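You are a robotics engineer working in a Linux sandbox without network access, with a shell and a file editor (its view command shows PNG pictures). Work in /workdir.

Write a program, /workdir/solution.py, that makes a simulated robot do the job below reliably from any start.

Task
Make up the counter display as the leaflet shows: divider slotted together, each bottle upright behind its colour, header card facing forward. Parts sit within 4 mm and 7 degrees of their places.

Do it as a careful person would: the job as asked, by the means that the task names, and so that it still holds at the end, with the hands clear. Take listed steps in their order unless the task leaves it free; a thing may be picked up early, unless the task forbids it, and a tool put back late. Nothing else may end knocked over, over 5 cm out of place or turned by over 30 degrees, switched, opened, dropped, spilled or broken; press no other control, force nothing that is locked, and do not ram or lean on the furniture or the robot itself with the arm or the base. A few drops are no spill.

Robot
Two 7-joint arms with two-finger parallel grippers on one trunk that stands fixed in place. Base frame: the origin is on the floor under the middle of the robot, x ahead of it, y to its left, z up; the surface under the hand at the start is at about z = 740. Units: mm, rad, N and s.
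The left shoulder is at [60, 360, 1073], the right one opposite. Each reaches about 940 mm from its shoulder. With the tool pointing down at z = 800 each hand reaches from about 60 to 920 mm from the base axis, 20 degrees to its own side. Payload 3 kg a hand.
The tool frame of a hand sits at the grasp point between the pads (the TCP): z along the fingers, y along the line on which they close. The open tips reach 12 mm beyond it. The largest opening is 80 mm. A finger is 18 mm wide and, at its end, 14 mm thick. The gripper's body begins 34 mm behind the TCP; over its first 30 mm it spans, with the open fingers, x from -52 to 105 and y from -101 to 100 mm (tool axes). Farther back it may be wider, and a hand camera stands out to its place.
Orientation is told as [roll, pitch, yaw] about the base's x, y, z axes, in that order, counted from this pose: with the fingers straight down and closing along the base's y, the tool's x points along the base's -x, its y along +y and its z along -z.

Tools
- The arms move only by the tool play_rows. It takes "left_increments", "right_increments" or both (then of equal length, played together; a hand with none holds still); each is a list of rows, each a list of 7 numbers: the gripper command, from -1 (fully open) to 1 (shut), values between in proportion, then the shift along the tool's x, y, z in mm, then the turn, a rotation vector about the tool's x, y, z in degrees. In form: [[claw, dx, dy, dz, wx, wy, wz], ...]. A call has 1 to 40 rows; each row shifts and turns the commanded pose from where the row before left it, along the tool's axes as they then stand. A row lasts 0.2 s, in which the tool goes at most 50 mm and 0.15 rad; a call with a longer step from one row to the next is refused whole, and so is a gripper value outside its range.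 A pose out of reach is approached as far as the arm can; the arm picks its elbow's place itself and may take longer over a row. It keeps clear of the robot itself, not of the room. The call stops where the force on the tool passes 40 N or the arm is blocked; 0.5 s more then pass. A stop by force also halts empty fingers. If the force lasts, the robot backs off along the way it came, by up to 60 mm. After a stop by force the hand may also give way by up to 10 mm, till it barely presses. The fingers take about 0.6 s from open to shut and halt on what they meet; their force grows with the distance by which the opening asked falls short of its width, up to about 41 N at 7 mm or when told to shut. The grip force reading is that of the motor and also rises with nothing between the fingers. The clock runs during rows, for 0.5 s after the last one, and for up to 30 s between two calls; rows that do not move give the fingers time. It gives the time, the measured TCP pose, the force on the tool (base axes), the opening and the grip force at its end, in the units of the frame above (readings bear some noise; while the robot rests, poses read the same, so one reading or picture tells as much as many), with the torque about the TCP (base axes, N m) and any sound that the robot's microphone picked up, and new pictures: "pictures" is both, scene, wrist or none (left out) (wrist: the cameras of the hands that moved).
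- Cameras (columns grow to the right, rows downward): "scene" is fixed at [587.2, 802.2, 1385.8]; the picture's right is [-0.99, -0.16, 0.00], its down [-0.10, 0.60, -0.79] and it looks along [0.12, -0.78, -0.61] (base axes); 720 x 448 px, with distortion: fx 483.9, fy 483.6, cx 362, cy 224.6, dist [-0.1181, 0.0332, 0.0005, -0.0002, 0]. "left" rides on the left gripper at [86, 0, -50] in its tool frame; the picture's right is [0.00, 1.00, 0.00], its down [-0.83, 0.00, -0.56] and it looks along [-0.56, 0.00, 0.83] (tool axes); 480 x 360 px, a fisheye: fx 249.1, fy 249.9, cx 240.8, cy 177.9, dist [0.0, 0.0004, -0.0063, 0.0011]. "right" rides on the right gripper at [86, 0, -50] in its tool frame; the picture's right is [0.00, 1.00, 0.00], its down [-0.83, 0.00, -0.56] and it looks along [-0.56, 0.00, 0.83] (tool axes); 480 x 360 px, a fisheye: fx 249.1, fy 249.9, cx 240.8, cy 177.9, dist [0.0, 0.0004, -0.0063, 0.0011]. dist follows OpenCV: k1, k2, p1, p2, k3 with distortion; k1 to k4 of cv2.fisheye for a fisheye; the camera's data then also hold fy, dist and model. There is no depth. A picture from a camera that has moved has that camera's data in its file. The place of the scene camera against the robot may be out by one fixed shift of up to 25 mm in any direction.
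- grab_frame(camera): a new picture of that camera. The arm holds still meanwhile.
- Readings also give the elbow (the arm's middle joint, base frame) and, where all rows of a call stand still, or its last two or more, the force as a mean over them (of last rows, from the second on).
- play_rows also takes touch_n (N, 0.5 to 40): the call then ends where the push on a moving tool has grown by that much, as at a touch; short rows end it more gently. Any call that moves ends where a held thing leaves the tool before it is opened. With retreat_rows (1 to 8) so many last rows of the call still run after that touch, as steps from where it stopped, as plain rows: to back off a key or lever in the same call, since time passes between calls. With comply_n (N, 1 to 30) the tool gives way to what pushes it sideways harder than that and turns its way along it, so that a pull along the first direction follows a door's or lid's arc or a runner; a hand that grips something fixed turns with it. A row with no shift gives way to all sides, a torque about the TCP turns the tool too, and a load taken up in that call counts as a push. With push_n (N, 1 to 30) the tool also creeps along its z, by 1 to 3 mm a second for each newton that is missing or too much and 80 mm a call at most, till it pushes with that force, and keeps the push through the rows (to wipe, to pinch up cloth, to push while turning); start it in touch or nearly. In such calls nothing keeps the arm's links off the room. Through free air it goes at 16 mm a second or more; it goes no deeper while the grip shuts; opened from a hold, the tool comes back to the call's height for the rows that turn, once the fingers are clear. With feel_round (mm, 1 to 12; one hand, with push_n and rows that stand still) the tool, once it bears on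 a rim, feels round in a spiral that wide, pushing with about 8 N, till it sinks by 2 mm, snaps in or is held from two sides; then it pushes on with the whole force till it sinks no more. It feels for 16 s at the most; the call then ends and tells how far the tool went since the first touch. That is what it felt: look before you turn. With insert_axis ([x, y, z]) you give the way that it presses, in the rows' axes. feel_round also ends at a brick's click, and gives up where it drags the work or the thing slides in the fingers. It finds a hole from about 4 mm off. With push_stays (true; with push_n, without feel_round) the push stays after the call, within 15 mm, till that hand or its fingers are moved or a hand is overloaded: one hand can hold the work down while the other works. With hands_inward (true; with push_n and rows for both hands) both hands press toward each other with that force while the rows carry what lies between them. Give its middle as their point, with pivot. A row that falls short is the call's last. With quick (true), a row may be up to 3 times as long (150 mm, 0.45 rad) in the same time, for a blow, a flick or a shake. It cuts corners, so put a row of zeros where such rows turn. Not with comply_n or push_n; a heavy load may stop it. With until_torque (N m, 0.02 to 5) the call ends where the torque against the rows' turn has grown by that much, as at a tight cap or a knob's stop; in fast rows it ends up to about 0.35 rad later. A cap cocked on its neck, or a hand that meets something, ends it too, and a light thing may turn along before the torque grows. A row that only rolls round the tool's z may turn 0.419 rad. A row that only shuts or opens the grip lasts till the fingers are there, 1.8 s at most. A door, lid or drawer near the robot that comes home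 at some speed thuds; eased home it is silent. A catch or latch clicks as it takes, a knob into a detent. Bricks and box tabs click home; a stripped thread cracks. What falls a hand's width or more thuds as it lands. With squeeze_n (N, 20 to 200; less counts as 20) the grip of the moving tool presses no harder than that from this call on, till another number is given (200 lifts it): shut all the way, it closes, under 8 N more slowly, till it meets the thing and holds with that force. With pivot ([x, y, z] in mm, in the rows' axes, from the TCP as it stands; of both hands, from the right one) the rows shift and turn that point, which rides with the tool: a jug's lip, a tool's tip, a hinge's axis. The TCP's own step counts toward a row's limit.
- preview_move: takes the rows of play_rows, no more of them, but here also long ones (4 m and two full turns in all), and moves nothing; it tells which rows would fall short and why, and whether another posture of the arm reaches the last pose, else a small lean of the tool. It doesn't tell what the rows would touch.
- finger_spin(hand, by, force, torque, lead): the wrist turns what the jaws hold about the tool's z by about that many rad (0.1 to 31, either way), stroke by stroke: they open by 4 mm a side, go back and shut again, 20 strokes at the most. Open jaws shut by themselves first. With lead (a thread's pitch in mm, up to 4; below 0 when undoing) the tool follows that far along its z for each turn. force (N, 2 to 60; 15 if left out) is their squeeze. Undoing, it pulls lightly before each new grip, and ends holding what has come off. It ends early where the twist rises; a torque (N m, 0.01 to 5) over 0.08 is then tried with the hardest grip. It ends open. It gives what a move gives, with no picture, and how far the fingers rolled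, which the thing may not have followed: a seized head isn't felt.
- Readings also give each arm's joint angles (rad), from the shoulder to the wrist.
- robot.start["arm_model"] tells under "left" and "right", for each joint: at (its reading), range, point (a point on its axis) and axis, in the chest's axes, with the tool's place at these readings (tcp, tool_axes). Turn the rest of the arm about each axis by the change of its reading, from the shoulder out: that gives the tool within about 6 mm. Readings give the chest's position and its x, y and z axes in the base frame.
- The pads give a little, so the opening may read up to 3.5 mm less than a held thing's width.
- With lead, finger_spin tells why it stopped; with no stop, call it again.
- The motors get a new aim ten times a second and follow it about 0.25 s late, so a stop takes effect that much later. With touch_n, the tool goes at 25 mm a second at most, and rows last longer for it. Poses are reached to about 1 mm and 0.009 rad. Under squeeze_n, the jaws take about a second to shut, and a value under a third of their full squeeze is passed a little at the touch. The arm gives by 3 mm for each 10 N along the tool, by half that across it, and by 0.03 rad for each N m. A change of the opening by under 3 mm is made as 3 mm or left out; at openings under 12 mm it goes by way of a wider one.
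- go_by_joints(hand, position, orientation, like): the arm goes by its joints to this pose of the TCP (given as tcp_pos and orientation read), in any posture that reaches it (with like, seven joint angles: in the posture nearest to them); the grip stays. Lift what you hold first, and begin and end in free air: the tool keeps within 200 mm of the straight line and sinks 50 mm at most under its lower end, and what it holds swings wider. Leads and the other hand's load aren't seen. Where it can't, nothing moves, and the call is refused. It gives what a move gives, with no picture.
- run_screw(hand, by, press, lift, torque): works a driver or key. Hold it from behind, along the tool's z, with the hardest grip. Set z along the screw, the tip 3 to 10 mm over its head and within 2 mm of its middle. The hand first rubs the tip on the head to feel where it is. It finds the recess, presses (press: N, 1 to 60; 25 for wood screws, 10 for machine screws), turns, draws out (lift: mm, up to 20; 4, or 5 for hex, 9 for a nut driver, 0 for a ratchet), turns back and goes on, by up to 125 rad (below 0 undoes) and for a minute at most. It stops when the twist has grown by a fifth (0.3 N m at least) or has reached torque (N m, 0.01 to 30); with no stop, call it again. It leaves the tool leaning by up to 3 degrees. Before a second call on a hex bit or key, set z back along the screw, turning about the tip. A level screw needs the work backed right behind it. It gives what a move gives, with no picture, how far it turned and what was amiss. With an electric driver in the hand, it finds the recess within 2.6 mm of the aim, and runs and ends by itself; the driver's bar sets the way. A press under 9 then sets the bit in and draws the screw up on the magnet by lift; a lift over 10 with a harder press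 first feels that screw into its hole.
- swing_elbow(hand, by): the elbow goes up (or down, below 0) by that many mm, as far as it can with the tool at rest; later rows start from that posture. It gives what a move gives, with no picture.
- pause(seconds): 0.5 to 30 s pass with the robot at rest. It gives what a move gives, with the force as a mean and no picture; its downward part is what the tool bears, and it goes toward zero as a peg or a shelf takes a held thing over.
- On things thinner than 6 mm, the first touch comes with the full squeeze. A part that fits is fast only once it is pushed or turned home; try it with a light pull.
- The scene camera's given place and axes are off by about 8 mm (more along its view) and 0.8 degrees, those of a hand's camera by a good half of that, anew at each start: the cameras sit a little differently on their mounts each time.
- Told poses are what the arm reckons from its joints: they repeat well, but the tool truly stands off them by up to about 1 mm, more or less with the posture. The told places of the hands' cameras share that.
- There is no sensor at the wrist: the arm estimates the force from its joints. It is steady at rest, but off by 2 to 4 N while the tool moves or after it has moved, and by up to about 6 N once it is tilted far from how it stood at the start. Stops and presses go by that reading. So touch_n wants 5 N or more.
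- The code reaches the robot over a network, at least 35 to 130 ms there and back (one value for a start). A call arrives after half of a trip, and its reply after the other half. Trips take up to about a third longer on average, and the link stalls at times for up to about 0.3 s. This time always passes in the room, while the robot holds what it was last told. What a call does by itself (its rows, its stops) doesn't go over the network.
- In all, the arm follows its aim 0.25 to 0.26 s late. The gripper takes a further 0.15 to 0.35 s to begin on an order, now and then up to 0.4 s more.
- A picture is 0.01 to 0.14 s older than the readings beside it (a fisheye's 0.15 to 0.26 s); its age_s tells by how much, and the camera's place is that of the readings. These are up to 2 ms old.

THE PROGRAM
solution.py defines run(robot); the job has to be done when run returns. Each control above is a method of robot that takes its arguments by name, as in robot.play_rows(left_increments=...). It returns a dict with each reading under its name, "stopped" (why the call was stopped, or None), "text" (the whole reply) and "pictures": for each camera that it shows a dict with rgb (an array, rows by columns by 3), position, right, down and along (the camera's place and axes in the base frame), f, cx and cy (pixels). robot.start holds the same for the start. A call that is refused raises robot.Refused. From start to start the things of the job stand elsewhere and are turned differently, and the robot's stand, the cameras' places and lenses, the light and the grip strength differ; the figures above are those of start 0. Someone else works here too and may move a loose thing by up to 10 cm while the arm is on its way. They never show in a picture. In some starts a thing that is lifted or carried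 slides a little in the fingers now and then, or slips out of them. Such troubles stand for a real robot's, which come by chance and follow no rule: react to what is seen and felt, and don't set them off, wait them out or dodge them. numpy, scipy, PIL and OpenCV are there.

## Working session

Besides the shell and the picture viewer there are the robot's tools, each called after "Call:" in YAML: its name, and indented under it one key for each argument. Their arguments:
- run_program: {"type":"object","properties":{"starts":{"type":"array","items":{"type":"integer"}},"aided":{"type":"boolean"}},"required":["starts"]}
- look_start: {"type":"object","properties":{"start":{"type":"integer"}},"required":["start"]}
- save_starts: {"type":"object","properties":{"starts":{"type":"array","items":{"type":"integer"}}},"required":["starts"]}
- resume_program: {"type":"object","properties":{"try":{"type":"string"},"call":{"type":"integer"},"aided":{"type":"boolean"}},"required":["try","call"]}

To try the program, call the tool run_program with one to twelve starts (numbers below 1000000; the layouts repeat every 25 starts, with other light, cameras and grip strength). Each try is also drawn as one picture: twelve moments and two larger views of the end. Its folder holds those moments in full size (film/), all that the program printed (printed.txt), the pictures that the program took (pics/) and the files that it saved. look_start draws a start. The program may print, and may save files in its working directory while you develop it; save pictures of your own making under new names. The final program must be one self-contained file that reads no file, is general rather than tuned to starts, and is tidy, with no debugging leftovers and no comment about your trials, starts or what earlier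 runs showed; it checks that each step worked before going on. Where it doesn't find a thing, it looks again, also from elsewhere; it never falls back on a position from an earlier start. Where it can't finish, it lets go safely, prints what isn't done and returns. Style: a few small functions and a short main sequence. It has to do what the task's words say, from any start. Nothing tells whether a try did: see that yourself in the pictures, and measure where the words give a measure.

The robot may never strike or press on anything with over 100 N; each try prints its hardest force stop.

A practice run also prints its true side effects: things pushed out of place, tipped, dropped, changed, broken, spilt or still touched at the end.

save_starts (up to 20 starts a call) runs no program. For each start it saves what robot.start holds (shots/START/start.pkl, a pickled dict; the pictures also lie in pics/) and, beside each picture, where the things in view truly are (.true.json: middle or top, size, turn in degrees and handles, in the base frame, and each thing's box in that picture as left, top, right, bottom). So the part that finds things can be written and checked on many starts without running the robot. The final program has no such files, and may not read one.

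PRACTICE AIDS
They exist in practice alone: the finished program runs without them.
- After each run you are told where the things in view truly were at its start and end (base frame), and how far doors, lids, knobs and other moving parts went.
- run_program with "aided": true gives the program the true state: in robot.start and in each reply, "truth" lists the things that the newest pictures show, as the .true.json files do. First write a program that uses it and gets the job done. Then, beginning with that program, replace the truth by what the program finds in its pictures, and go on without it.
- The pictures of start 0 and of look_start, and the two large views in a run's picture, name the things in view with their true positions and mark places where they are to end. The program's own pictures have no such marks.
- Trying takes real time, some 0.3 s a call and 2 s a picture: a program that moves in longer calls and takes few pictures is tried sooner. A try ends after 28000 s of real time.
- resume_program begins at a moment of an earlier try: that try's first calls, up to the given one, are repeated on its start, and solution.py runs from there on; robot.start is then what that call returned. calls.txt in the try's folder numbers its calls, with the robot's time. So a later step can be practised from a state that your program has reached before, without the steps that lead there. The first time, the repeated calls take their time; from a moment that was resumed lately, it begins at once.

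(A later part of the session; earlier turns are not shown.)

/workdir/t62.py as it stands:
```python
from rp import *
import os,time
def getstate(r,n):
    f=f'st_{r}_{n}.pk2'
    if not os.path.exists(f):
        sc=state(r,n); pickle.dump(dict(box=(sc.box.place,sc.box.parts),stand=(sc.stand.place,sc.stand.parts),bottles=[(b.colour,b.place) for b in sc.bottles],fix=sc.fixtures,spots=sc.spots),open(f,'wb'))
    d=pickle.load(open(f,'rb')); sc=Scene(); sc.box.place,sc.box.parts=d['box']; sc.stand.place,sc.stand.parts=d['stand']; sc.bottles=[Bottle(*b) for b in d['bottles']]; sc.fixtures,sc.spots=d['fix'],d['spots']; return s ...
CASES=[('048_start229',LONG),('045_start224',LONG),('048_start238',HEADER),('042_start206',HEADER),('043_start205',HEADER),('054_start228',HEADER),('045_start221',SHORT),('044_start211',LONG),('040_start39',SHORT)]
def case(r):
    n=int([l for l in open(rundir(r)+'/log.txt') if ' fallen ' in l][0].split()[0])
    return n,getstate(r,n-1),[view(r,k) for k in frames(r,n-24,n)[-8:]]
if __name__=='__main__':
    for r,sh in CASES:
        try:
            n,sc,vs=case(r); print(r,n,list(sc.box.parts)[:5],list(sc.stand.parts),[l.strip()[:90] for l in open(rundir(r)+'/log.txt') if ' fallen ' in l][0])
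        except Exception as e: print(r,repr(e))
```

```bash
cd /workdir; sed -n 1,370p src/p7*.py
```

```text
# ---------------------------------------------------------------- handling

def close_on(arm, hand, thickness, onward=()):
    """Comes down along the fingers onto this pose, goes on to any further ones and grips something that thick.

    A strip is squeezed lightly across its width.
    """
    start, gap = arm.aim, 40 * (1 - arm.claw)
    arm.go(hand @ pose(z=(inverse(hand) @ start)[2, 3]), step=15)
    if arm.move(hand, *onward, step=10, touch_n=8):
        arm.open(0, squeeze_n=20 if thickness > 50 else 200)
        if max(thickness - 4, 1) < arm.gap < thickness + 1.5:
            return
        arm.open(gap)
    arm.go(arm.aim @ inverse(hand) @ start, step=15)
    raise Setback('a grip missed')


def let_go(arm, gap, clearance):
    arm.open(gap)
    arm.load = None
    arm.go(arm.aim @ pose(z=clearance), step=12)


def set_down(arm, scene, near, keep_from):
    """Puts the load on the free spot nearest to one place and well away from others. Gives its pose there."""
    place = free_place(arm, scene, near, keep_from)
    log('set down', numbers(arm.holding(place)))  #D
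    reach(arm, scene, pose(z=40 if arm.load in CARDS.values() else 26) @ arm.holding(place))
    arm.move(pose(z=-6) @ arm.holding(place), step=4, touch_n=5)
    let_go(arm, arm.gap + 21, 45)
    return place


# ---------------------------------------------------------------- the box and the stand

def grip_holder(arm, scene, holder, grip, thickness):
    """Grips what is at this pose in the frame of the box or the stand, after a last look from just above it."""
    arm.open(thickness + 19)
    confirm(arm, scene, holder, holder.place @ grip @ pose(z=35))
    close_on(arm, holder.place @ grip, thickness)


def slide(arm, scene, holder, goal, grip, thickness):
    """Slides the box or the stand over the table."""
    confirm(arm, scene, holder, over(arm, holder.place, 945, heading(grip)))
    grip_holder(arm, scene, holder, grip, thickness)
    arm.move(*(between(holder.place, goal)[1:] @ grip), step=14)
    place = arm.pose @ inverse(grip)
    holder.place, holder.shifted = pose(*place[:2, 3], TABLE, yaw=heading(place)), True
    let_go(arm, thickness + 19, 35)
    confirm(arm, scene, holder, over(arm, holder.place, 945, heading(grip)))


def place_box(left, right, scene):
    """Slides the box to where both arms can work in it, after taking bottles out of its way."""
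    stand = scene.stand
    on_stand = [(STAND, pose()), (HEADER, HEADER_ASIDE), *((CARDS[name], local) for name, local in stand.parts.items())]
    stand_things = [(shape, base @ local) for shape, local in on_stand for base in (stand.place, plan_stand(stand, left))]
    for cleared in range(4):
        remaining, place, drag = plan_box(scene, left, right, np.r_[cloud(scene.loose() + stand_things), scene.fixtures])
        if remaining < 6 or cleared == 3 or right.load:
            break
        bottle = min(scene.bottles, key=lambda each: apart(each.place, place))
        move_bottle(right, scene, bottle, bottle.place, keep_from=[place])
    if drag:
        slide(drag[0], scene, scene.box, place, drag[1], 3)
    scene.box.settled = scene.box.place


def keep_box_in_reach(left, right, scene):
    if apart(scene.box.place, scene.box.settled) > 15:
        place_box(left, right, scene)


def pull_stand(arm, scene):
    """Draws the stand toward the arm, if the header is out of reach."""
    goal = plan_stand(scene.stand, arm)
    if apart(goal, scene.stand.place) > 10:
        slide(arm, scene, scene.stand, goal, pose(0, SLOTS[0], 48), 3)


def stand_back(arm, scene):
    """Slides the empty stand back to where it stood."""
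    if scene.stand.shifted and not scene.stand.parts and apart(scene.stand.place, scene.stand.home) > 25:
        slide(arm, scene, scene.stand, scene.stand.home, pose(0, SLOTS[0], 26), 19)


# ---------------------------------------------------------------- the cards

def take_card(arm, scene, name):
    stand, shape = scene.stand, CARDS[name]
    grip_holder(arm, scene, stand, stand.parts[name] @ GRIPS[shape], 3)
    x, _, z, _, pitch, _ = numbers(inverse(arm.pose) @ stand.place @ stand.parts[name])
    arm.load, arm.in_hand = shape, pose(x, 0, z, pitch=pitch)


def header_aside(arm, scene):
    """Slides the header along its slot, out of the way of the hand that takes the strips."""
    stand = scene.stand
    if not is_in_slot(arm, scene, 'header'):
        raise Setback('the header is not in its slot')
    take_card(arm, scene, 'header')
    lifted, aside = pose(0, SLOTS[4], 15), HEADER_ASIDE @ pose(z=1, roll=-1)
    way = lifted @ pose(stand.parts['header'][0, 3]), lifted @ pose(-80), aside
    arm.move(*(arm.holding(stand.place @ local) for local in way), step=8)
    released, expected = arm.pose @ arm.in_hand, stand.place
    let_go(arm, 22, 35)
    stand.parts['header'] = HEADER_ASIDE @ pose(roll=-2)
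    search(arm, scene, stand)
    if apart(stand.place, expected) > 5:
        stand.parts['header'], stand.shifted = inverse(stand.place) @ released, True
        raise Setback('the stand moved along with the header')


def pinch_flat(arm, scene, strip):
    """Takes a strip that lies flat by its long edges, with a light grip. Tells whether there was room for that."""
    shape = CARDS[strip.name]
    turns = [pose(yaw=turn) for turn in (0, 180)]
    grips = np.array([turn @ pose(x, 0, 12) for turn in turns for x in ((-21, -28) if shape is SHORT else (22, -22))])
    troubles = trouble(arm, strip.place @ grips, scene.obstacles(), 60)
    log('pinch', troubles)  #D
    if troubles.min() > 12:
        return False
    grip = grips[troubles.argmin()]
    arm.open(76)
    confirm(arm, scene, strip, strip.place @ grip @ pose(z=70))
    arm.go(strip.place @ grip @ pose(z=8), step=15)
    arm.move(strip.place @ grip @ pose(z=-5), step=1, touch_n=5)
    arm.go(arm.aim @ pose(z=0.5))
    arm.open(0, squeeze_n=20)
    if not 54 < arm.gap < 60:
        let_go(arm, 76, 60)
        raise Setback('a grip missed')
    arm.load, arm.in_hand = shape, inverse(grip) @ FLAT @ pose(yaw=heading(grip))
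    return True


def take_loose(arm, shape, gap, way, hold, thickness):
    """Takes a card that leans, lies on something or juts out over the table's edge."""
    arm.open(gap)
    arm.travel(way[0] @ pose(z=50))
    close_on(arm, way[0], thickness, way[1:])
    arm.load, arm.in_hand = shape, inverse(hold)
    arm.move(pose(z=40) @ arm.aim, step=8, touch_n=10)


def drag(arm, start, end):
    """Presses the fingertips on a lying card and drags it along."""
    arm.open(10)
    arm.travel(pose(z=20) @ start)
    arm.move(pose(z=-8) @ start, step=2, touch_n=5)
    arm.move(at_height(end, arm.aim[2, 3]), step=8, push_n=8)
    arm.last_held = arm.pose


def lay_flat(arm, scene):
    """Stands the held strip on open table and tips it over."""
    hanging = apply(arm.in_hand, arm.load.points)
    height = max(-hanging[:, 2].min(), 12)
    hand = open_spot(arm, scene)[0] @ pose(-hanging[:, 0].mean(), -height / 2, height)
    reach(arm, scene, pose(z=25) @ hand)
    arm.move(pose(z=-10) @ hand, step=4, touch_n=5)
    let_go(arm, arm.gap + 20, 2)
    arm.go(arm.aim @ pose(y=20 + height / 5), arm.aim @ pose(y=30 + height / 5, z=50), step=8)


def turn_upright(arm, scene):
    """Has the other hand take the flat strip by its end and turn it upright, and takes it back from above."""
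    helper, shape = arm.other, arm.load
    end = pose(shape.half_length - 4, 0, 12, pitch=90) @ pose(yaw=180)
    meeting = pose(520, 60 * arm.outward, 1010, yaw=-90 * arm.outward)
    reach(arm, scene, meeting)
    hand, in_hand = arm.pose @ arm.in_hand @ end, inverse(GRIPS[shape] @ pose(z=12))
    helper.open(24)
    helper.go(hand @ pose(z=200), hand @ pose(z=45))
    try:
        close_on(helper, hand, 3)
        helper.load, helper.in_hand = shape, inverse(end)
        let_go(arm, 80, 130)
        helper.go(helper.holding(meeting @ in_hand), step=20)
        arm.open(22)
        close_on(arm, meeting, 3)
        arm.load, arm.in_hand = shape, in_hand
    finally:
        let_go(helper, 24, 45)
        helper.go(helper.aim @ pose(z=180))
        helper.park()


def is_held_deep(arm, view):
    """Whether the held strip's top edge, which passes close by the camera, shows at full width against the dark pads."""
    pixels = view.project(apply(arm.pose, grid([-10], np.arange(-13, 13.1, 0.2), [-9, -5, -1]))).reshape(-1, 3, 2)
    red = uniform_filter1d(sample(view.smooth, pixels)[..., 0] * (sample(view.warmth, pixels) > 0.2), 3, axis=0)
    darkest, brightest = (extreme(red, 25, axis=0, mode='constant') for extreme in (minimum_filter1d, maximum_filter1d))
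    pads = np.percentile(sample(view.smooth, pixels)[..., 0], 20, axis=0)
    return (darkest > np.maximum(1.5 * pads, 0.85 * brightest)).any()


def finds_corner(arm, view):
    """Measures the held card by its lower corner against the table. Tells whether that is about where it should be."""
    along, across = np.arange(-9, 9, 0.1), np.arange(-5, 5.1, 0.1)
    points = apply(arm.pose @ arm.in_hand, grid(along - arm.load.half_length, across, [0]))
    warmth = sample(view.warmth, view.project(points).reshape(len(along), -1, 2))
    ridge = warmth.max(1)
    rise = ridge[20:] - ridge[:-20]
    if ridge[0] > -0.1 or rise.max() < 0.35:
        log('no corner', ridge[0], rise.max())  #D
        return False
    inside = warmth[rise.argmax() + 20]
    x, y = along[rise.argmax() + 10], across[inside > (inside.max() + ridge[0]) / 2].mean()
    log('corner', x, y, rise.max(), ridge[0])  #D
    arm.in_hand = arm.in_hand @ pose(x, y)
    return True


def side_view(arm, scene, eye):
    """The held card as the other hand's camera shows it from this pose."""
    arm.other.swing(eye)
    view = arm.other.look()
    arm.other.park()
    view.blockers += [(hand_in_view(arm.gap), arm.pose), *scene.things()]
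    return view


def seen_from_side(arm, view):
    """How the held card sits between the fingers."""
    shape = arm.load
    face = grid(np.arange(3 - shape.half_length, shape.half_length - 2, 4), [0], np.arange(3, 56, 4))

    def rated(guess, spans):
        place, quality = fit(view, shape, search_edges(view, shape, guess, spans), (X, Z, PITCH))
        return place, quality + view.share('orange', apply(place, face))

    slid = grid([4, -10, -24], np.arange(-12, 91, 6) * -np.sign(GRIPS[shape][0, 3]))
    place, score = best(rated(arm.pose @ pose(z=z, pitch=pitch) @ inverse(GRIPS[shape]), {X: 24, Z: 10, PITCH: 4})
                        for z, pitch in slid)
    usual, usual_score = rated(arm.pose @ arm.in_hand, {X: 8, Z: 4, PITCH: 2})
    log('from side', numbers(inverse(arm.pose) @ place @ GRIPS[shape])[[0, 2, 4]], score, 'near', numbers(inverse(arm.pose) @ usual @ GRIPS[shape])[[0, 2, 4]], usual_score)  #D
    return inverse(arm.pose) @ (usual if usual_score > score - 0.08 or score < 1.2 else place)


def shift_grip(arm, place, *hands):
    """Lets the card stand at this pose between barely open fingers, moves them through these poses and grips again."""
    arm.open(8)
    arm.go(*hands, step=6)
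    arm.open(0)
    arm.in_hand = inverse(arm.pose) @ place


def roll_level(arm, place):
    """Sets a card that has slid on its lowest corner and rolls it level about that, so that it turns between the fingers.

    Tells whether it then stands at this pose on the table.
    """
    tilt, gripped = np.degrees(np.arctan2(arm.in_hand[0, 2], arm.in_hand[2, 2])), inverse(arm.in_hand)[:3, 3]
    corner = pose(np.sign(tilt) * arm.load.half_length)
    tilted = (place @ corner @ pose(angle / 4, pitch=angle) @ inverse(corner) for angle in np.linspace(tilt, 0, 9))
    way = [pose(*apply(card, gripped), yaw=heading(place)) for card in tilted]
    arm.go(at_height(way[0], arm.aim[2, 3]), pose(z=35) @ way[0], step=25)
    arm.move(*way, step=5, touch_n=16)
    return apart(arm.pose, way[-1]) < 5 and not arm.move(pose(z=-9) @ way[-1], step=2, touch_n=9)


def grip_afresh(arm, scene):
    """Looks at the held card from the side. If it has slid, stands it between barely open fingers and grips it anew.

    Tells whether that was needed.
    """
    (place, eye), grip = open_spot(arm, scene), GRIPS[arm.load]
    for count in range(8):
        reach(arm, scene, at_height(place @ grip, TABLE + 240))
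        arm.in_hand = seen_from_side(arm, side_view(arm, scene, eye))
        x, _, z, _, pitch, _ = numbers(arm.in_hand @ grip)
        if abs(x) < 7 and abs(z) < 4 and abs(pitch) < 2.5:
            arm.in_hand = pose(x) @ inverse(grip)
            return count > 0
        if roll_level(arm, place):
            shift_grip(arm, place, place @ grip)
    raise Unfinished("a card doesn't stay straight between the fingers")


def turn_header(arm, scene):
    """Sees which way up the header hangs and turns it top up, a quarter turn with each new grip on a corner."""
    place, eye = open_spot(arm, scene)
    reach(arm, scene, at_height(place @ GRIPS[HEADER], TABLE + 260))
    middles = np.array([arm.in_hand @ pose(z=85, pitch=turn) for turn in (0, 90, 180, 270)])
    scores = CardSearch([side_view(arm, scene, eye)], HEADER).scores(arm.pose @ middles, 9)
    arm.in_hand = middles[scores.argmax()] @ pose(z=-85)
    quarters = round(np.degrees(np.arctan2(arm.in_hand[0, 2], arm.in_hand[2, 2])) / 90)
    log('quarters', quarters, scores)  #D
    for count in range(abs(quarters), -1, -1):
        side, (width, height) = np.sign(quarters), (170, 177) if count % 2 else (177, 170)
        standing = place @ pose(z=height / 2, pitch=90 * side * count) @ pose(z=-85)
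        arm.go(*(pose(z=z) @ arm.holding(standing) for z in (95, 20)), step=20)
        arm.move(pose(z=-15) @ arm.holding(standing), step=3, touch_n=7)
        corner = place @ pose(side * (width / 2 - 15), 0, height - 15)
        grips = (corner, corner @ pose(pitch=45 * side)) if count else (place @ GRIPS[HEADER],)
        shift_grip(arm, standing, pose(*arm.aim[:3, 3], yaw=heading(place)), *grips)
        arm.go(pose(z=95 if count else 10) @ arm.aim, step=20)


def lookout(arm):
    """Where the card is held, counted from its place, for the camera to see both it and the whole box beside it."""
    beside = -np.copysign(75, arm.mount[0, 3])
    return {LONG: pose(-55, beside, 196), SHORT: pose(-55, 0, 126), HEADER: pose(0, 35, 125)}[arm.load]


def way_in(shape, slot):
    """A card's way into the box as (x, y, z, pitch) of its leading lower corner, counted from where that ends.

    That corner dips in first and finds its wall. A short strip straddles the long one, which stands at the x given
    as slot, and rocks it upright onto the midline before it slides into its notch. The header finds the box's raised back.
    """
    if shape is LONG:
        return [(-5, 0, 54, 4), (-5, 0, 39, 4), (5.5, 0, 39, 4), (5.5, 0, 39, 0), (4.5, 0, 33, 0), (4, 0, 3, 0)]
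    if shape is SHORT:
        return [(slot, 9, 61, 4), (slot, 9, 50, 4), (-2.5, 9, 48, 4), (-2.5, 9, 43, 4), (3.5, 9, 43, 4), (3.5, 9, 43, 0),
                (2.5, 9, 32, 0), (2, 9, 30.3, 2.3), (3, 9, 33.7, -2.3), (2.5, 9, 32, 0), (2.5, 0, 32, 0), (2.5, 0, 3, 0)]
    return [(-4.5, -2.5, 64, 2), (-4.5, -2.5, 49, 2), (-4.5, 3.5, 49, 2), (-4.5, 3, 42, 2), (3.5, 2.5, 42, 2),
            (3, 2.5, 42, 0), (1.5, 1, 35, 0), (1, 0.5, 3, 0)]


def find_notch(arm, scene, view, local):
    """How far the long strip's notch lies from where it is expected, as x and y of the short strip at this pose in the box."""
    expected, blockers = scene.box.place @ PLACES['long strip'], scene.things(but='long strip') + arm.carried()
    place, quality = fit(view, LONG, search_edges(view, LONG, expected, {Y: 4.5}, blockers), ON_TABLE, blockers)
    log('long', numbers(inverse(expected) @ place), quality)  #D
    if quality < 0.4:
        raise Setback("the long strip doesn't stand")
    return (inverse(scene.box.place @ local) @ place @ inverse(PLACES['long strip']) @ local)[:2, 3].clip((-5, -1.5), (5, 1.5))


def height_over(arm, place):
    return (inverse(place) @ arm.pose @ arm.in_hand)[2, 3]


def work_home(arm, place, above_floor):
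    """Lowers a card that is well inside the box to the floor. Where it jams, it is eased off and moved to and fro."""
    for _ in range(4):
        if arm.is_at(above_floor) or arm.move(above_floor, step=5, touch_n=7):
            arm.move(pose(z=-9) @ above_floor, step=1.5, touch_n=5)
        log('seated', numbers(inverse(place) @ arm.pose @ arm.in_hand))  #D
        if height_over(arm, place) < 2.5:
            break
        eased = at_height(above_floor, arm.pose[2, 3] + 1.5)
        arm.go(*(eased @ pose(x, y) for x, y in ((0, 0), (2.5, 0), (-2.5, 0), (0, 0), (0, 1.5), (0, -1.5), (0, 0))), step=1)


def lower_card(arm, place, slot):
    """Lowers the held card into the box, with a halt at each bend of its way. Tells whether it came down to the floor.

    A short strip leads with the corner that tilts the long one least, goes on to rock that upright if it binds,
    and leaves it upright if it has to come out again.
    """
    end = -1 if slot > 0.5 else np.sign(GRIPS[arm.load][0, 3])
    corner = pose(end * arm.load.half_length)
    way = [arm.holding(place @ corner @ pose(end * x, y, z, pitch=end * pitch) @ inverse(corner))
           for x, y, z, pitch in way_in(arm.load, end * slot)]
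    arm.go(at_height(way[0], arm.aim[2, 3]), step=15)
    if arm.move(pose(z=10) @ way[0], step=15, touch_n=7):
        arm.move(*np.repeat(way, 3, 0)[2:-2], step=5, touch_n=11 if arm.load is HEADER else 7)
    log('entered', numbers(inverse(place) @ arm.pose @ arm.in_hand))  #D
    if arm.load is SHORT and 30 < height_over(arm, place) < 42:
        for hand in way[-5:]:
            arm.move(hand, step=5, touch_n=7)
    if height_over(arm, place) < 40:
        work_home(arm, place, way[-1])
    elif arm.load is SHORT and height_over(arm, place) < 53 and not is_upright(inverse(way[-1]) @ arm.pose):
        arm.go(way[1], step=2)
```

```bash
cd /workdir; sed -n 371,700p src/p7*.py
```

```text
    return height_over(arm, place) < 4


def across_strip(arm):
    """How the brightness changes across the long strip's top between the fingers, in steps of 0.1 mm."""
    view, offsets = arm.look(), np.arange(-80, 81) / 10
    pixels = view.project(apply(arm.pose @ arm.in_hand, grid(np.arange(-24, 40, 2), offsets, [58])))
    return np.gradient(sample(view.smooth, pixels.reshape(-1, len(offsets), 2)).mean((0, 2)))


def stand_free(arm):
    """Lets the long strip come to rest between barely open fingers, until it is seen to stay upright."""
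    upright = across_strip(arm)
    for _ in range(4):
        arm.open(0)
        arm.open(4)
        arm.robot.pause(seconds=2)
        arm.open(8)
        shifts = [np.correlate(across_strip(arm), upright, 'same').argmax() - len(upright) // 2 for _ in range(3)]
        log('tilt', shifts)  #D
        if np.abs(shifts).max() < 12 and np.ptp(shifts) < 6:
            return


def insert_card(arm, scene, name):
    """Lowers the held card into its place. If it has slid or is blocked, it is gripped afresh for another try."""
    box, shape, is_wary = scene.box, CARDS[name], True
    local = easiest(arm, scene, shape, card_places(name))
    for aside in (0, 0, 0, 1, -1, 0, 1, -1):
        view = confirm(arm, scene, box, arm.within_reach(arm.holding(box.place @ local @ lookout(arm))))
        has_corner = shape is not LONG and finds_corner(arm, view)
        looks_right = has_corner if shape is HEADER else is_held_deep(arm, view)
        log('looks right', looks_right)  #D
        if looks_right or not is_wary:
            slot, notch = find_notch(arm, scene, view, local) if shape is SHORT else (0, aside * (shape is HEADER))
            box.parts[name] = local
            if lower_card(arm, box.place @ local @ pose(aside, notch), slot):
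                if shape is LONG:
                    stand_free(arm)
                return let_go(arm, 16, 35)
            del box.parts[name]
            arm.rise(arm.aim[2, 3] + 65, step=4)
        is_wary = grip_afresh(arm, scene) or looks_right
    raise Unfinished(f"the {name} doesn't go in")


def draw_out(arm, scene, name):
    """Stands the held card straight, so that it doesn't bind in its slot, and lifts it out. The stand has to stay behind."""
    stand, lift = scene.stand, pose(z=25)
    x, y, z, _, pitch, _ = numbers(stand.parts.pop(name))
    straight = arm.holding(stand.place @ pose(x, y, z, pitch=pitch))
    arm.go(straight, lift @ straight, step=8)
    view = arm.look()
    stayed, came = (measure(arm, scene, stand, view, place)[1] for place in (stand.place, lift @ stand.place))
    log('drawn', stayed, came)  #D
    if came > max(stayed, 0.55):
        arm.move(straight, step=4, touch_n=7)
        let_go(arm, 22, 35)
        raise Setback(f'the {name} is stuck in the stand')


def pick_up(arm, scene, name):
    """Takes up a card that was dropped. A strip is first laid flat; a card that offers no grip is dragged till it does."""
    shape = CARDS[name]
    for _ in range(10):
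        place = find_fallen(arm, scene, name)
        if shape is not HEADER and lies_flat(shape, place) and pinch_flat(arm, scene, measure_flat(arm, scene, name, place)):
            return
        if grip := loose_grip(arm, scene, shape, place):
            take_loose(arm, shape, *grip)
            if shape is HEADER:
                return turn_header(arm, scene)
            lay_flat(arm, scene)
        else:
            drag(arm, *drag_hands(arm, scene, shape, place))
    raise Unfinished(f"the {name} was dropped and can't be picked up")


def fetch_card(arm, scene, name):
    """Takes a card from the stand, or from where it has fallen."""
    if is_in_slot(arm, scene, name):
        take_card(arm, scene, name)
        draw_out(arm, scene, name)
    else:
        pick_up(arm, scene, name)


def check_card(arm, scene, name):
    box = scene.box
    turn = 45 if arm.twist(box.place @ box.parts[name]) < 0 else -45
    spot = inverse(box.parts[name]) @ pose(yaw=heading(box.parts[name]))
    if not find_card(arm, scene, box, name, spot, turn, {X: 3, Y: 5, YAW: 2}):
        del box.parts[name]
        raise Setback(f"the {name} isn't in its place")


def put_card(arm, scene, name):
    """Lowers a card into the box and checks that it stands in its place."""
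    box = scene.box
    if not box.parts:
        keep_box_in_reach(arm, arm.other, scene)
    if not arm.load and name not in box.parts:
        fetch_card(arm, scene, name)
    if arm.load and arm.in_hand[2, 2] < 0.5:
        (turn_header if name == 'header' else turn_upright)(arm, scene)
    if arm.load:
        insert_card(arm, scene, name)
    check_card(arm, scene, name)


# ---------------------------------------------------------------- the bottles

def grip_bottle(arm, scene, bottle):
    """Grips a loose bottle. One that stands gets a last look from just above it."""
    find_bottle(arm, scene, bottle)
    hand, drawback = bottle_grip(arm, bottle.place, scene.obstacles(but=bottle))
    log('bottle grip', numbers(hand), drawback)  #D
    if drawback > 16:
        raise Setback(f'a {bottle.colour} bottle is out of reach or leaves the hand no room')
    seen = pose(*bottle.place[:3, 3], yaw=heading(hand)) if is_upright(bottle.place) else bottle.place
    thickness = 28.8 if (inverse(seen) @ hand)[2, 3] > 80 else 40
    arm.open(thickness + 19.2)
    arm.travel(hand @ pose(z=45))
    if is_upright(seen):
        measure_bottle(arm, scene, bottle)
        if apart(bottle.place, seen) > 8 or not is_upright(bottle.place):
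            raise Setback('a bottle is not where it was')
    close_on(arm, pose(*(bottle.place - seen)[:3, 3]) @ hand, thickness)
    arm.load, arm.in_hand = BOTTLE, inverse(hand) @ seen
    scene.bottles.remove(bottle)
    scene.handled.add(bottle.colour)


def put_aside(arm, scene, bottle, near, keep_from):
    bottle.place = set_down(arm, scene, near, keep_from)
    scene.bottles.append(bottle)


def awkwardness(arm, scene, bottle):
    return np.inf if arm.load else bottle_grip(arm, bottle.place, scene.obstacles(but=bottle))[1]


def move_bottle(arm, scene, bottle, near, keep_from):
    """Moves a loose bottle to a free spot, with the other hand if that has a much better grip on it."""
    if awkwardness(arm.other, scene, bottle) + 4 < awkwardness(arm, scene, bottle):
        arm = arm.other
    grip_bottle(arm, scene, bottle)
    put_aside(arm, scene, bottle, near, keep_from)


def stand_up(arm, scene, bottle):
    """Stands up a bottle that lies, after moving the neighbours that leave the hand no room."""
    find_bottle(min(arm, arm.other, key=lambda each: each.strain(facing(each, bottle.place))), scene, bottle)
    for other in sorted(scene.bottles, key=lambda each: apart(each.middle(), bottle.middle()))[1:5]:
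        if min(awkwardness(each, scene, bottle) for each in (arm, arm.other)) < 3:
            break
        if is_upright(other.place) and apart(other.middle(), bottle.middle()) < 170:
            move_bottle(arm, scene, other, other.place, keep_from=[bottle.middle(), scene.box.place])
    for _ in range(3):
        if not is_upright(bottle.place):
            move_bottle(arm, scene, bottle, bottle.middle(), keep_from=[scene.box.place])


def nearest_bottle(scene, colour):
    """The distance from the box of the nearest loose bottle of this colour, and that bottle."""
    return min(((apart(each.place, scene.box.place), each) for each in scene.bottles if each.colour == colour),
               key=lambda pair: pair[0], default=(np.inf, None))


def take_bottle(arm, scene, colour):
    """Takes a loose bottle of this colour so that it hangs straight below the hand. Any that have fallen are stood up."""
    for bottle in [each for each in scene.bottles if not is_upright(each.place)]:
        stand_up(arm, scene, bottle)
    _, bottle = nearest_bottle(scene, colour)
    if bottle is None:
        raise Setback(f'no {colour} bottle is in sight')
    if awkwardness(arm, scene, bottle) > 12:
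        move_bottle(arm, scene, bottle, bottle.place, keep_from=[scene.box.place])
    for _ in range(4):
        grip_bottle(arm, scene, bottle)
        if is_upright(arm.in_hand):
            return
        put_aside(arm, scene, bottle, bottle.middle(), keep_from=[scene.box.place])
    raise Setback(f"a {colour} bottle can't be gripped from above")


def hangs_straight(arm, view):
    """Measures how the held bottle sits between the fingers. Tells whether it still hangs straight, by its cap."""
    if arm.gap < 20:
        arm.in_hand = inverse(NOZZLE_GRIP)
        return False
    place, quality = fit(view, BOTTLE, search_edges(view, BOTTLE, arm.pose @ arm.in_hand, {X: 3, Y: 2}), (X, Y))
    if quality < 0.43:
        guesses = (search_edges(view, BOTTLE, arm.pose @ pose(pitch=pitch) @ arm.in_hand, {X: 5, Y: 3, Z: 10})
                   for pitch in range(-16, 17, 4))
        tilted, _ = best(fit(view, BOTTLE, guess, (X, Y, Z, ROLL, PITCH)) for guess in guesses)
        log('bottle free', numbers(inverse(place) @ tilted))  #D
        if abs(numbers(inverse(place) @ tilted)[PITCH]) > 7:
            place = tilted
    arm.in_hand = inverse(arm.pose) @ place
    log('bottle_in_hand', numbers(arm.in_hand), quality)  #D
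    return is_upright(arm.in_hand)


def lower_bottle(arm, place):
    """Lowers the held bottle, and a little to each side if it lands on a divider. Tells whether it came down to the floor."""
    for x, y in ((0, 0), (2.5, 0), (-2.5, 0), (0, 2.5), (0, -2.5)):
        above, low, below = (arm.holding(place @ pose(x, y, z)) for z in (63, 4, -5))
        arm.rise(above[2, 3], step=5)
        if arm.move(above, low, step=5, touch_n=7):
            arm.move(below, step=2, touch_n=5)
        log('seated', numbers(inverse(place) @ arm.pose @ arm.in_hand))  #D
        if not 40 < height_over(arm, place) < 62:
            break
    return height_over(arm, place) < 12


def insert_bottle(arm, scene, cell):
    """Lowers the held bottle into its cell. If it has slid or is blocked, it is stood on the table to be gripped afresh."""
    box = scene.box
    local = easiest(arm, scene, BOTTLE, cell_places(*cell))
    views = (confirm(arm, scene, box, arm.holding(box.place @ local @ pose(z=z))) for z in (130, 70))
    arm.rise(TABLE + GRIPS[BOTTLE][2, 3] + 15)
    if hangs_straight(arm, arm.look()) and all(hangs_straight(arm, view) for view in views):
        box.parts[cell] = local
        if lower_bottle(arm, box.place @ local):
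            return let_go(arm, 40, 45)
        del box.parts[cell]
        arm.rise(TABLE + 235, step=10)
    put_aside(arm, scene, Bottle(scene.labels[cell[1]], None), arm.pose, keep_from=[box.place])
    raise Setback("a bottle doesn't go in")


def put_bottle(arm, scene, cell):
    """Stands a bottle of the colour that the label asks for in this cell, unless one has dropped into it, and checks it."""
    box, colour = scene.box, scene.labels[cell[1]]
    if len(box.parts) < len(CARDS):
        keep_box_in_reach(arm.other, arm, scene)
    if not arm.load and cell not in box.parts:
        if any(map(scene.missing, COLOURS)):
            find_bottles(arm, scene)
        if scene.missing(colour) and is_filled(arm, scene, cell):
            return
        take_bottle(arm, scene, colour)
    if arm.load:
        insert_bottle(arm, scene, cell)
    if not is_filled(arm, scene, cell):
        raise Setback("a bottle isn't in its cell")


def fill_row(arm, scene, row):
    """Fills a row, each time with the bottle that has the shortest way."""
    find_bottles(arm, scene)
    while cells := [(row, column) for column in range(len(COLUMNS)) if (row, column) not in scene.box.parts]:
        persist(put_bottle, arm, scene, min(cells, key=lambda cell: nearest_bottle(scene, scene.labels[cell[1]])[0]))


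def bottles_back(arm, scene):
    """Puts back a bottle that isn't needed, if it had to be moved."""
    for bottle in list(scene.bottles):
        home = scene.homes.get(bottle.colour, bottle.place)
        if bottle.colour in scene.handled and apart(bottle.place, home) > 25:
            move_bottle(arm, scene, bottle, home, keep_from=[])


# ---------------------------------------------------------------- the job

def persist(step, *arguments):
    """Does a step, anew after each setback."""
    for _ in range(10):
        try:
            return step(*arguments)
        except Setback as setback:
            reason = setback
            log('SETBACK', setback)  #D
    raise Unfinished(reason)


def make_up_display(left, right, scene):
    persist(survey, left, right, scene)
    persist(place_box, left, right, scene)
    persist(pull_stand, left, scene)
    scene.labels = persist(read_labels, (left, right), scene)
    log(scene.labels)  #D
    persist(header_aside, left, scene)
    for name in ('long strip', 'short strip 1', 'short strip 2', 'short strip 3'):
        persist(put_card, left, scene, name)
    for row in range(len(ROWS)):
        fill_row(right, scene, row)
    persist(put_card, left, scene, 'header')


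def clear_away(arm, scene):
    if arm.load:
        set_down(arm, scene, arm.pose, keep_from=[scene.box.place])
    arm.park()


def attempt(robot, step, *arguments):
    """Does a step, and says what kept it from its end."""
    try:
        step(*arguments)
    except (Unfinished, Setback, robot.Refused) as reason:
        print(f'Stopped: {reason}.')
        log('STOPPED', reason)  #D


def report(scene):
    cards = [f'the {name}' for name in CARDS if name not in scene.box.parts]
    bottles = len(ROWS) * len(COLUMNS) - sum(part not in CARDS for part in scene.box.parts)
    left_out = cards + [f'{bottles} of the bottles'] * (bottles > 0)
    print(f'Not in the display: {", ".join(left_out)}.' if left_out else 'The display is made up.')


def run(robot):
    left, right, scene = Arm(robot, 'left'), Arm(robot, 'right'), Scene()
    left.other, right.other = right, left
    attempt(robot, make_up_display, left, right, scene)
    for arm in sorted((left, right), key=lambda arm: arm.load is None):
        attempt(robot, clear_away, arm, scene)
    attempt(robot, persist, stand_back, left, scene)
    attempt(robot, persist, bottles_back, right, scene)
    for arm in (left, right):
        attempt(robot, arm.park)
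    report(scene)
```

```bash
cd /workdir; cat build.py harness.txt inj inject.txt xh.txt xc.txt lg; cat t66.py; ls runs/063_start228 | head -30
```

```text
import sys,glob,os
src=''.join(open(f).read() for f in sorted(glob.glob('/workdir/src/p*.py')))
rp=(f'/workdir/runs/{sys.argv[1]}/rec.pkl',int(sys.argv[2])) if len(sys.argv)>2 else None
extra=open(os.environ['X']).read() if 'X' in os.environ else ''
open('/workdir/solution.py','w').write(src+open('/workdir/harness.txt').read()+f'_REPLAY = {rp!r}\n'+extra)
compile(open('/workdir/solution.py').read(),'s','exec')

# ======== dev harness
import pickle as _pickle, traceback as _tb, time as _time
np.set_printoptions(suppress=True, linewidth=250, precision=2)
_LOG = []
_REC = None
def _fmt(a):
    if isinstance(a, (float, np.floating)): return '%.2f' % a
    if isinstance(a, np.ndarray): return '[' + ' '.join('%.1f' % v if abs(v) >= 1 or a.ndim == 1 and len(a) in (2, 3, 6) else '%.2f' % v for v in a.ravel()) + ']'
    if isinstance(a, (list, tuple)): return '(' + ' '.join(_fmt(v) for v in a) + ')'
    return str(a)
import warnings as _w; _w.filterwarnings('ignore', 'Gimbal')
def log(*a):
    _LOG.append('%d %s' % (len(_REC.calls) if _REC else 0, ' '.join(_fmt(v) for v in a)))
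def snap(arm):
    arm.robot.grab_frame(camera=arm.side)
    log('snap')
def _pack(reply):
    r = dict(reply); r.pop('text', None) if not r.get('stopped') else None
    r['pictures'] = {k: {**p, 'rgb': cv2.imencode('.png', p['rgb'], [cv2.IMWRITE_PNG_COMPRESSION, 1])[1].tobytes()} for k, p in (r.get('pictures') or {}).items()}
    return r
def _unpack(r):
    r = dict(r)
    r['pictures'] = {k: {**p, 'rgb': cv2.imdecode(np.frombuffer(p['rgb'], np.uint8), 1)} for k, p in r['pictures'].items()}
    return r
class _End(BaseException):
    pass
class _Recorder:
    def __init__(self, robot, old=None, upto=0):
        self.robot, self.old, self.upto, self.calls = robot, old, upto, []
        self.Refused = robot.Refused if robot else type('Refused', (Exception,), {})
        self.start = _unpack(old['start']) if old else robot.start
    def __getattr__(self, name):
        def call(**kw):
            n = len(self.calls)
            if n < self.upto:
                c = self.old['calls'][n]
                assert c[0] == name, (n, c[0], name)
                self.calls.append(c)
                reply = _unpack(c[2])
            else:
                if self.robot is None: raise _End()
                reply = getattr(self.robot, name)(**kw)
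                self.calls.append((name, kw, _pack(reply)))
            if 'ound' in reply.get('text', '') and 'sound' in reply.get('text', '').lower(): log('SOUND', [l for l in reply['text'].split('\n') if 'sound' in l.lower()])
            return reply
        return call
_run = run
def run(robot):
    global _REC
    old = _pickle.load(open(_REPLAY[0], 'rb')) if _REPLAY else None
    _REC = _Recorder(robot, old, _REPLAY[1] if _REPLAY else 0)
    t0 = _time.process_time()
    try:
        _run(_REC)
    except Exception:
        log(_tb.format_exc()); print(_tb.format_exc()[-60:])
    finally:
        log('cpu', _time.process_time() - t0)
        open('log.txt', 'w').write('\n'.join(_LOG) + '\n')
        _pickle.dump({'start': _pack(_REC.start), 'calls': _REC.calls}, open('rec.pkl', 'wb'))
#!/bin/bash
# inj RUN N "python overrides" harness files...
d=$(ls -d /workdir/runs/$1* | head -1); n=$2; o=$3; shift 3
(cat inject.txt "$@"; echo "_FROM = ('$d', $n)"; echo -e "$o") > xx.txt
X=xx.txt python build.py $(basename $d) $n && echo $(basename $d) $n
# take over the state of an earlier run's own program at a call (practice only)
import types as _types
def _inject(left, right, scene, path, n):
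    m = _types.ModuleType('old'); exec(compile(open(path + '/solution.py').read(), 'old', 'exec'), m.__dict__)
    old, got, f = _pickle.load(open(path + '/rec.pkl', 'rb')), {}, m.make_up_display
    def g(*a): got['s'] = a; f(*a)
    m.make_up_display = g; m._REC = m._Recorder(None, old, n)
    m.print = lambda *a: None
    try: m._run(m._REC)
    except m._End: pass
    shapes = {id(getattr(m, k)): globals()[k] for k in ('SHORT', 'LONG', 'HEADER', 'BOTTLE')}
    for new, was in zip((left, right), got['s']):
        for k in ('mount', 'gains', 'claw', 'in_hand', 'pose', 'gap', 'aim'): setattr(new, k, getattr(was, k))
        new.last_held = getattr(was, 'last_held', got['s'][0].pose); new.load = shapes.get(id(was.load))
    o = got['s'][2]
    for a, b in ((scene.box, o.box), (scene.stand, o.stand)): a.place, a.home, a.settled, a.parts, a.shifted = b.place, b.home, b.settled, b.parts, b.shifted
    scene.bottles = [Bottle(b.colour, b.place) for b in o.bottles]
    for k in ('slots', 'misses', 'handled', 'homes', 'labels', 'spots', 'fixtures', 'bounds'): setattr(scene, k, getattr(o, k))
    scene.edge = getattr(o, 'edge', None) or front_edge([View(_unpack(c[2])['pictures'][a.side], a.mount, a.gains, []) for c in old['calls'][:60] for a in (left, right) if c[0] == 'grab_frame' and c[1]['camera'] == a.side], scene.spots[0, 0]); log('edge', scene.edge)
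    _REC.calls[:] = old['calls'][:n]
def make_up_display(left, right, scene):
    _inject(left, right, scene, *_FROM)
    for name in ('long strip', 'short strip 1', 'short strip 2', 'short strip 3'):
        if name not in scene.box.parts: persist(put_card, left, scene, name)
    for row in range(len(ROWS)):
        if any((row, c) not in scene.box.parts for c in range(4)): fill_row(right, scene, row)
    persist(put_card, left, scene, 'header')
# repeated forced drops of held cards (practice only)
import random as _random
_N = [0]; _LIMIT = 6; _WHICH = ('header',); _SEED = 0; _FRACTION = (0.3, 1.3)
def tru(arm, key):
    key = {'h': 'header', 'l': 'long', 's': 'short'}[key[0]]
    r = arm.robot.grab_frame(camera='scene'); ts = [t for t in r.get('truth') or [] if key in t['name']]
    if ts: log('truth', [(np.array(t['centre']), t['yaw'], t['tilt']) for t in ts])
_insert = insert_card
def insert_card(arm, scene, name):
    if name not in _WHICH or _N[0] >= _LIMIT: return _insert(arm, scene, name)
    _N[0] += 1; _random.seed(_SEED * 100 + _N[0]); f = _random.uniform(*_FRACTION)
    local = easiest(arm, scene, arm.load, card_places(name))
    target = arm.within_reach(arm.holding(scene.box.place @ local @ lookout(arm)))
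    arm.other.park(); path = [arm.aim]
    for t in (*low_way(arm, scene, target), target): path += arm.way(path[-1], t, 25)
    k = min(int(f * len(path)), len(path) - 1); tilt = pose(pitch=-np.sign(GRIPS[arm.load][0, 3]) * _random.choice((0, 1, 1)) * _random.uniform(0, 25 if arm.load is HEADER else 45))
    arm.go(*path[1:k + 1], pose(z=8) @ path[k] @ tilt, step=25)
    arm.load = None; arm.claw = 0.7
    arm.move(path[min(k + 1, len(path) - 1)] @ tilt, step=6); arm.robot.pause(seconds=1); arm.rise(arm.aim[2, 3] + 60)
    log('FORCED', name, f, numbers(inverse(scene.box.place) @ arm.last_held)); tru(arm, name)
    raise Setback('forced')
def persist(step, *arguments):
    for _ in range(10 + 3 * _LIMIT):
        try: return step(*arguments)
        except Setback as setback: reason = setback; log('SETBACK', setback)
    raise Unfinished(reason)
_slot = is_in_slot
def is_in_slot(arm, scene, name):
    if _N[0] and name not in scene.stand.parts and apart(at_height(arm.last_held, TABLE), scene.stand.place) > 200: return False
    return _slot(arm, scene, name)
def stand_back(*a): pass
# cards only
def fill_row(arm, scene, row): pass
#!/bin/bash
# lg run from to [all]
f=$(ls -d /workdir/runs/$1* | head -1)/log.txt
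awk -v a=${2:-0} -v b=${3:-9999} '$1+0>=a && $1+0<=b' $f | if [ -n "$4" ]; then cat; else grep -v -e '^[0-9]*   [lr] .* $' -e 'snap$' -e 'changed by as much'; fi | sed -e 's/stopped in row \([0-9]*\) ([a-z ]*): the force on the tool changed.*/TOUCH \1/' | cut -c1-${W:-170}
from rp import *
from t62 import getstate
def fake(side):
    a=Arm.__new__(Arm); a.side=side; a.outward=1 if side=='left' else -1; a.shoulder=np.array([60,360*a.outward,1073]); return a
arm=fake('left'); place=pose(408.9,462.3,741.0,-89.4,0.4,-3.5)@pose(z=-85)
hold=pose(-88.5,0,85,pitch=-90)
for roll in (40,50,60):
  for pitch in (0,15,30):
    gap,way=hook(place@hold,177,3,22,roll,pitch); x,_,z=apply(way[0],close_room(gap,0).points).T
    print(roll,pitch,gap,np.round(numbers(way[0])),'table',((x>367)&(z<TABLE)).sum(),'card',round(crowding(close_room(gap,gap-2),way[0],apply(place,HEADER.filling(4))),1),'twist',np.round(arm.twist(way[[0,-1]])),'bend',np.round(arm.bend(way[[0,-1]])),np.round(arm.bend(pose(z=60)@way[[0,-1]])))
calls.txt
film
film.png
log.txt
pics
printed.txt
rec.pkl
solution.py
```

```bash
cd /workdir; python build.py; cp -r src src_064; tail -3 solution.py; python t66.py
```

```text
        open('log.txt', 'w').write('\n'.join(_LOG) + '\n')
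        _pickle.dump({'start': _pack(_REC.start), 'calls': _REC.calls}, open('rec.pkl', 'wb'))
_REPLAY = None
40 0 40 [338. 467. 747. -50.  -1.  86.] table 0 card 0.0 twist [110. 113.] bend [-73. -63.] [-68. -50.]
40 15 40 [338. 467. 747. -50.   9.  75.] table 0 card 0.0 twist [103. 106.] bend [-59. -43.] [-49. -26.]
40 30 40 [338. 467. 747. -53.  18.  63.] table 0 card 8.1 twist [96. 99.] bend [-20.  -8.] [-8.  8.]
50 0 56 [345. 466. 749. -40.  -1.  86.] table 0 card 0.0 twist [111. 114.] bend [-66. -44.] [-60. -24.]
50 15 56 [345. 466. 749. -40.  11.  77.] table 0 card 0.0 twist [105. 109.] bend [-48. -24.] [-37.  -6.]
50 30 56 [345. 466. 749. -43.  22.  66.] table 0 card 8.3 twist [100. 103.] bend [-16.   3.] [-4. 18.]
60 0 72 [353. 466. 748. -30.  -1.  86.] table 0 card 0.0 twist [111. 116.] bend [-56. -20.] [-44.  -2.]
60 15 72 [353. 466. 748. -30.  12.  79.] table 1 card 0.0 twist [108. 112.] bend [-36.  -5.] [-23.  10.]
60 30 72 [353. 466. 748. -33.  25.  71.] table 2 card 5.2 twist [103. 108.] bend [-8. 14.] [ 4. 28.]
```

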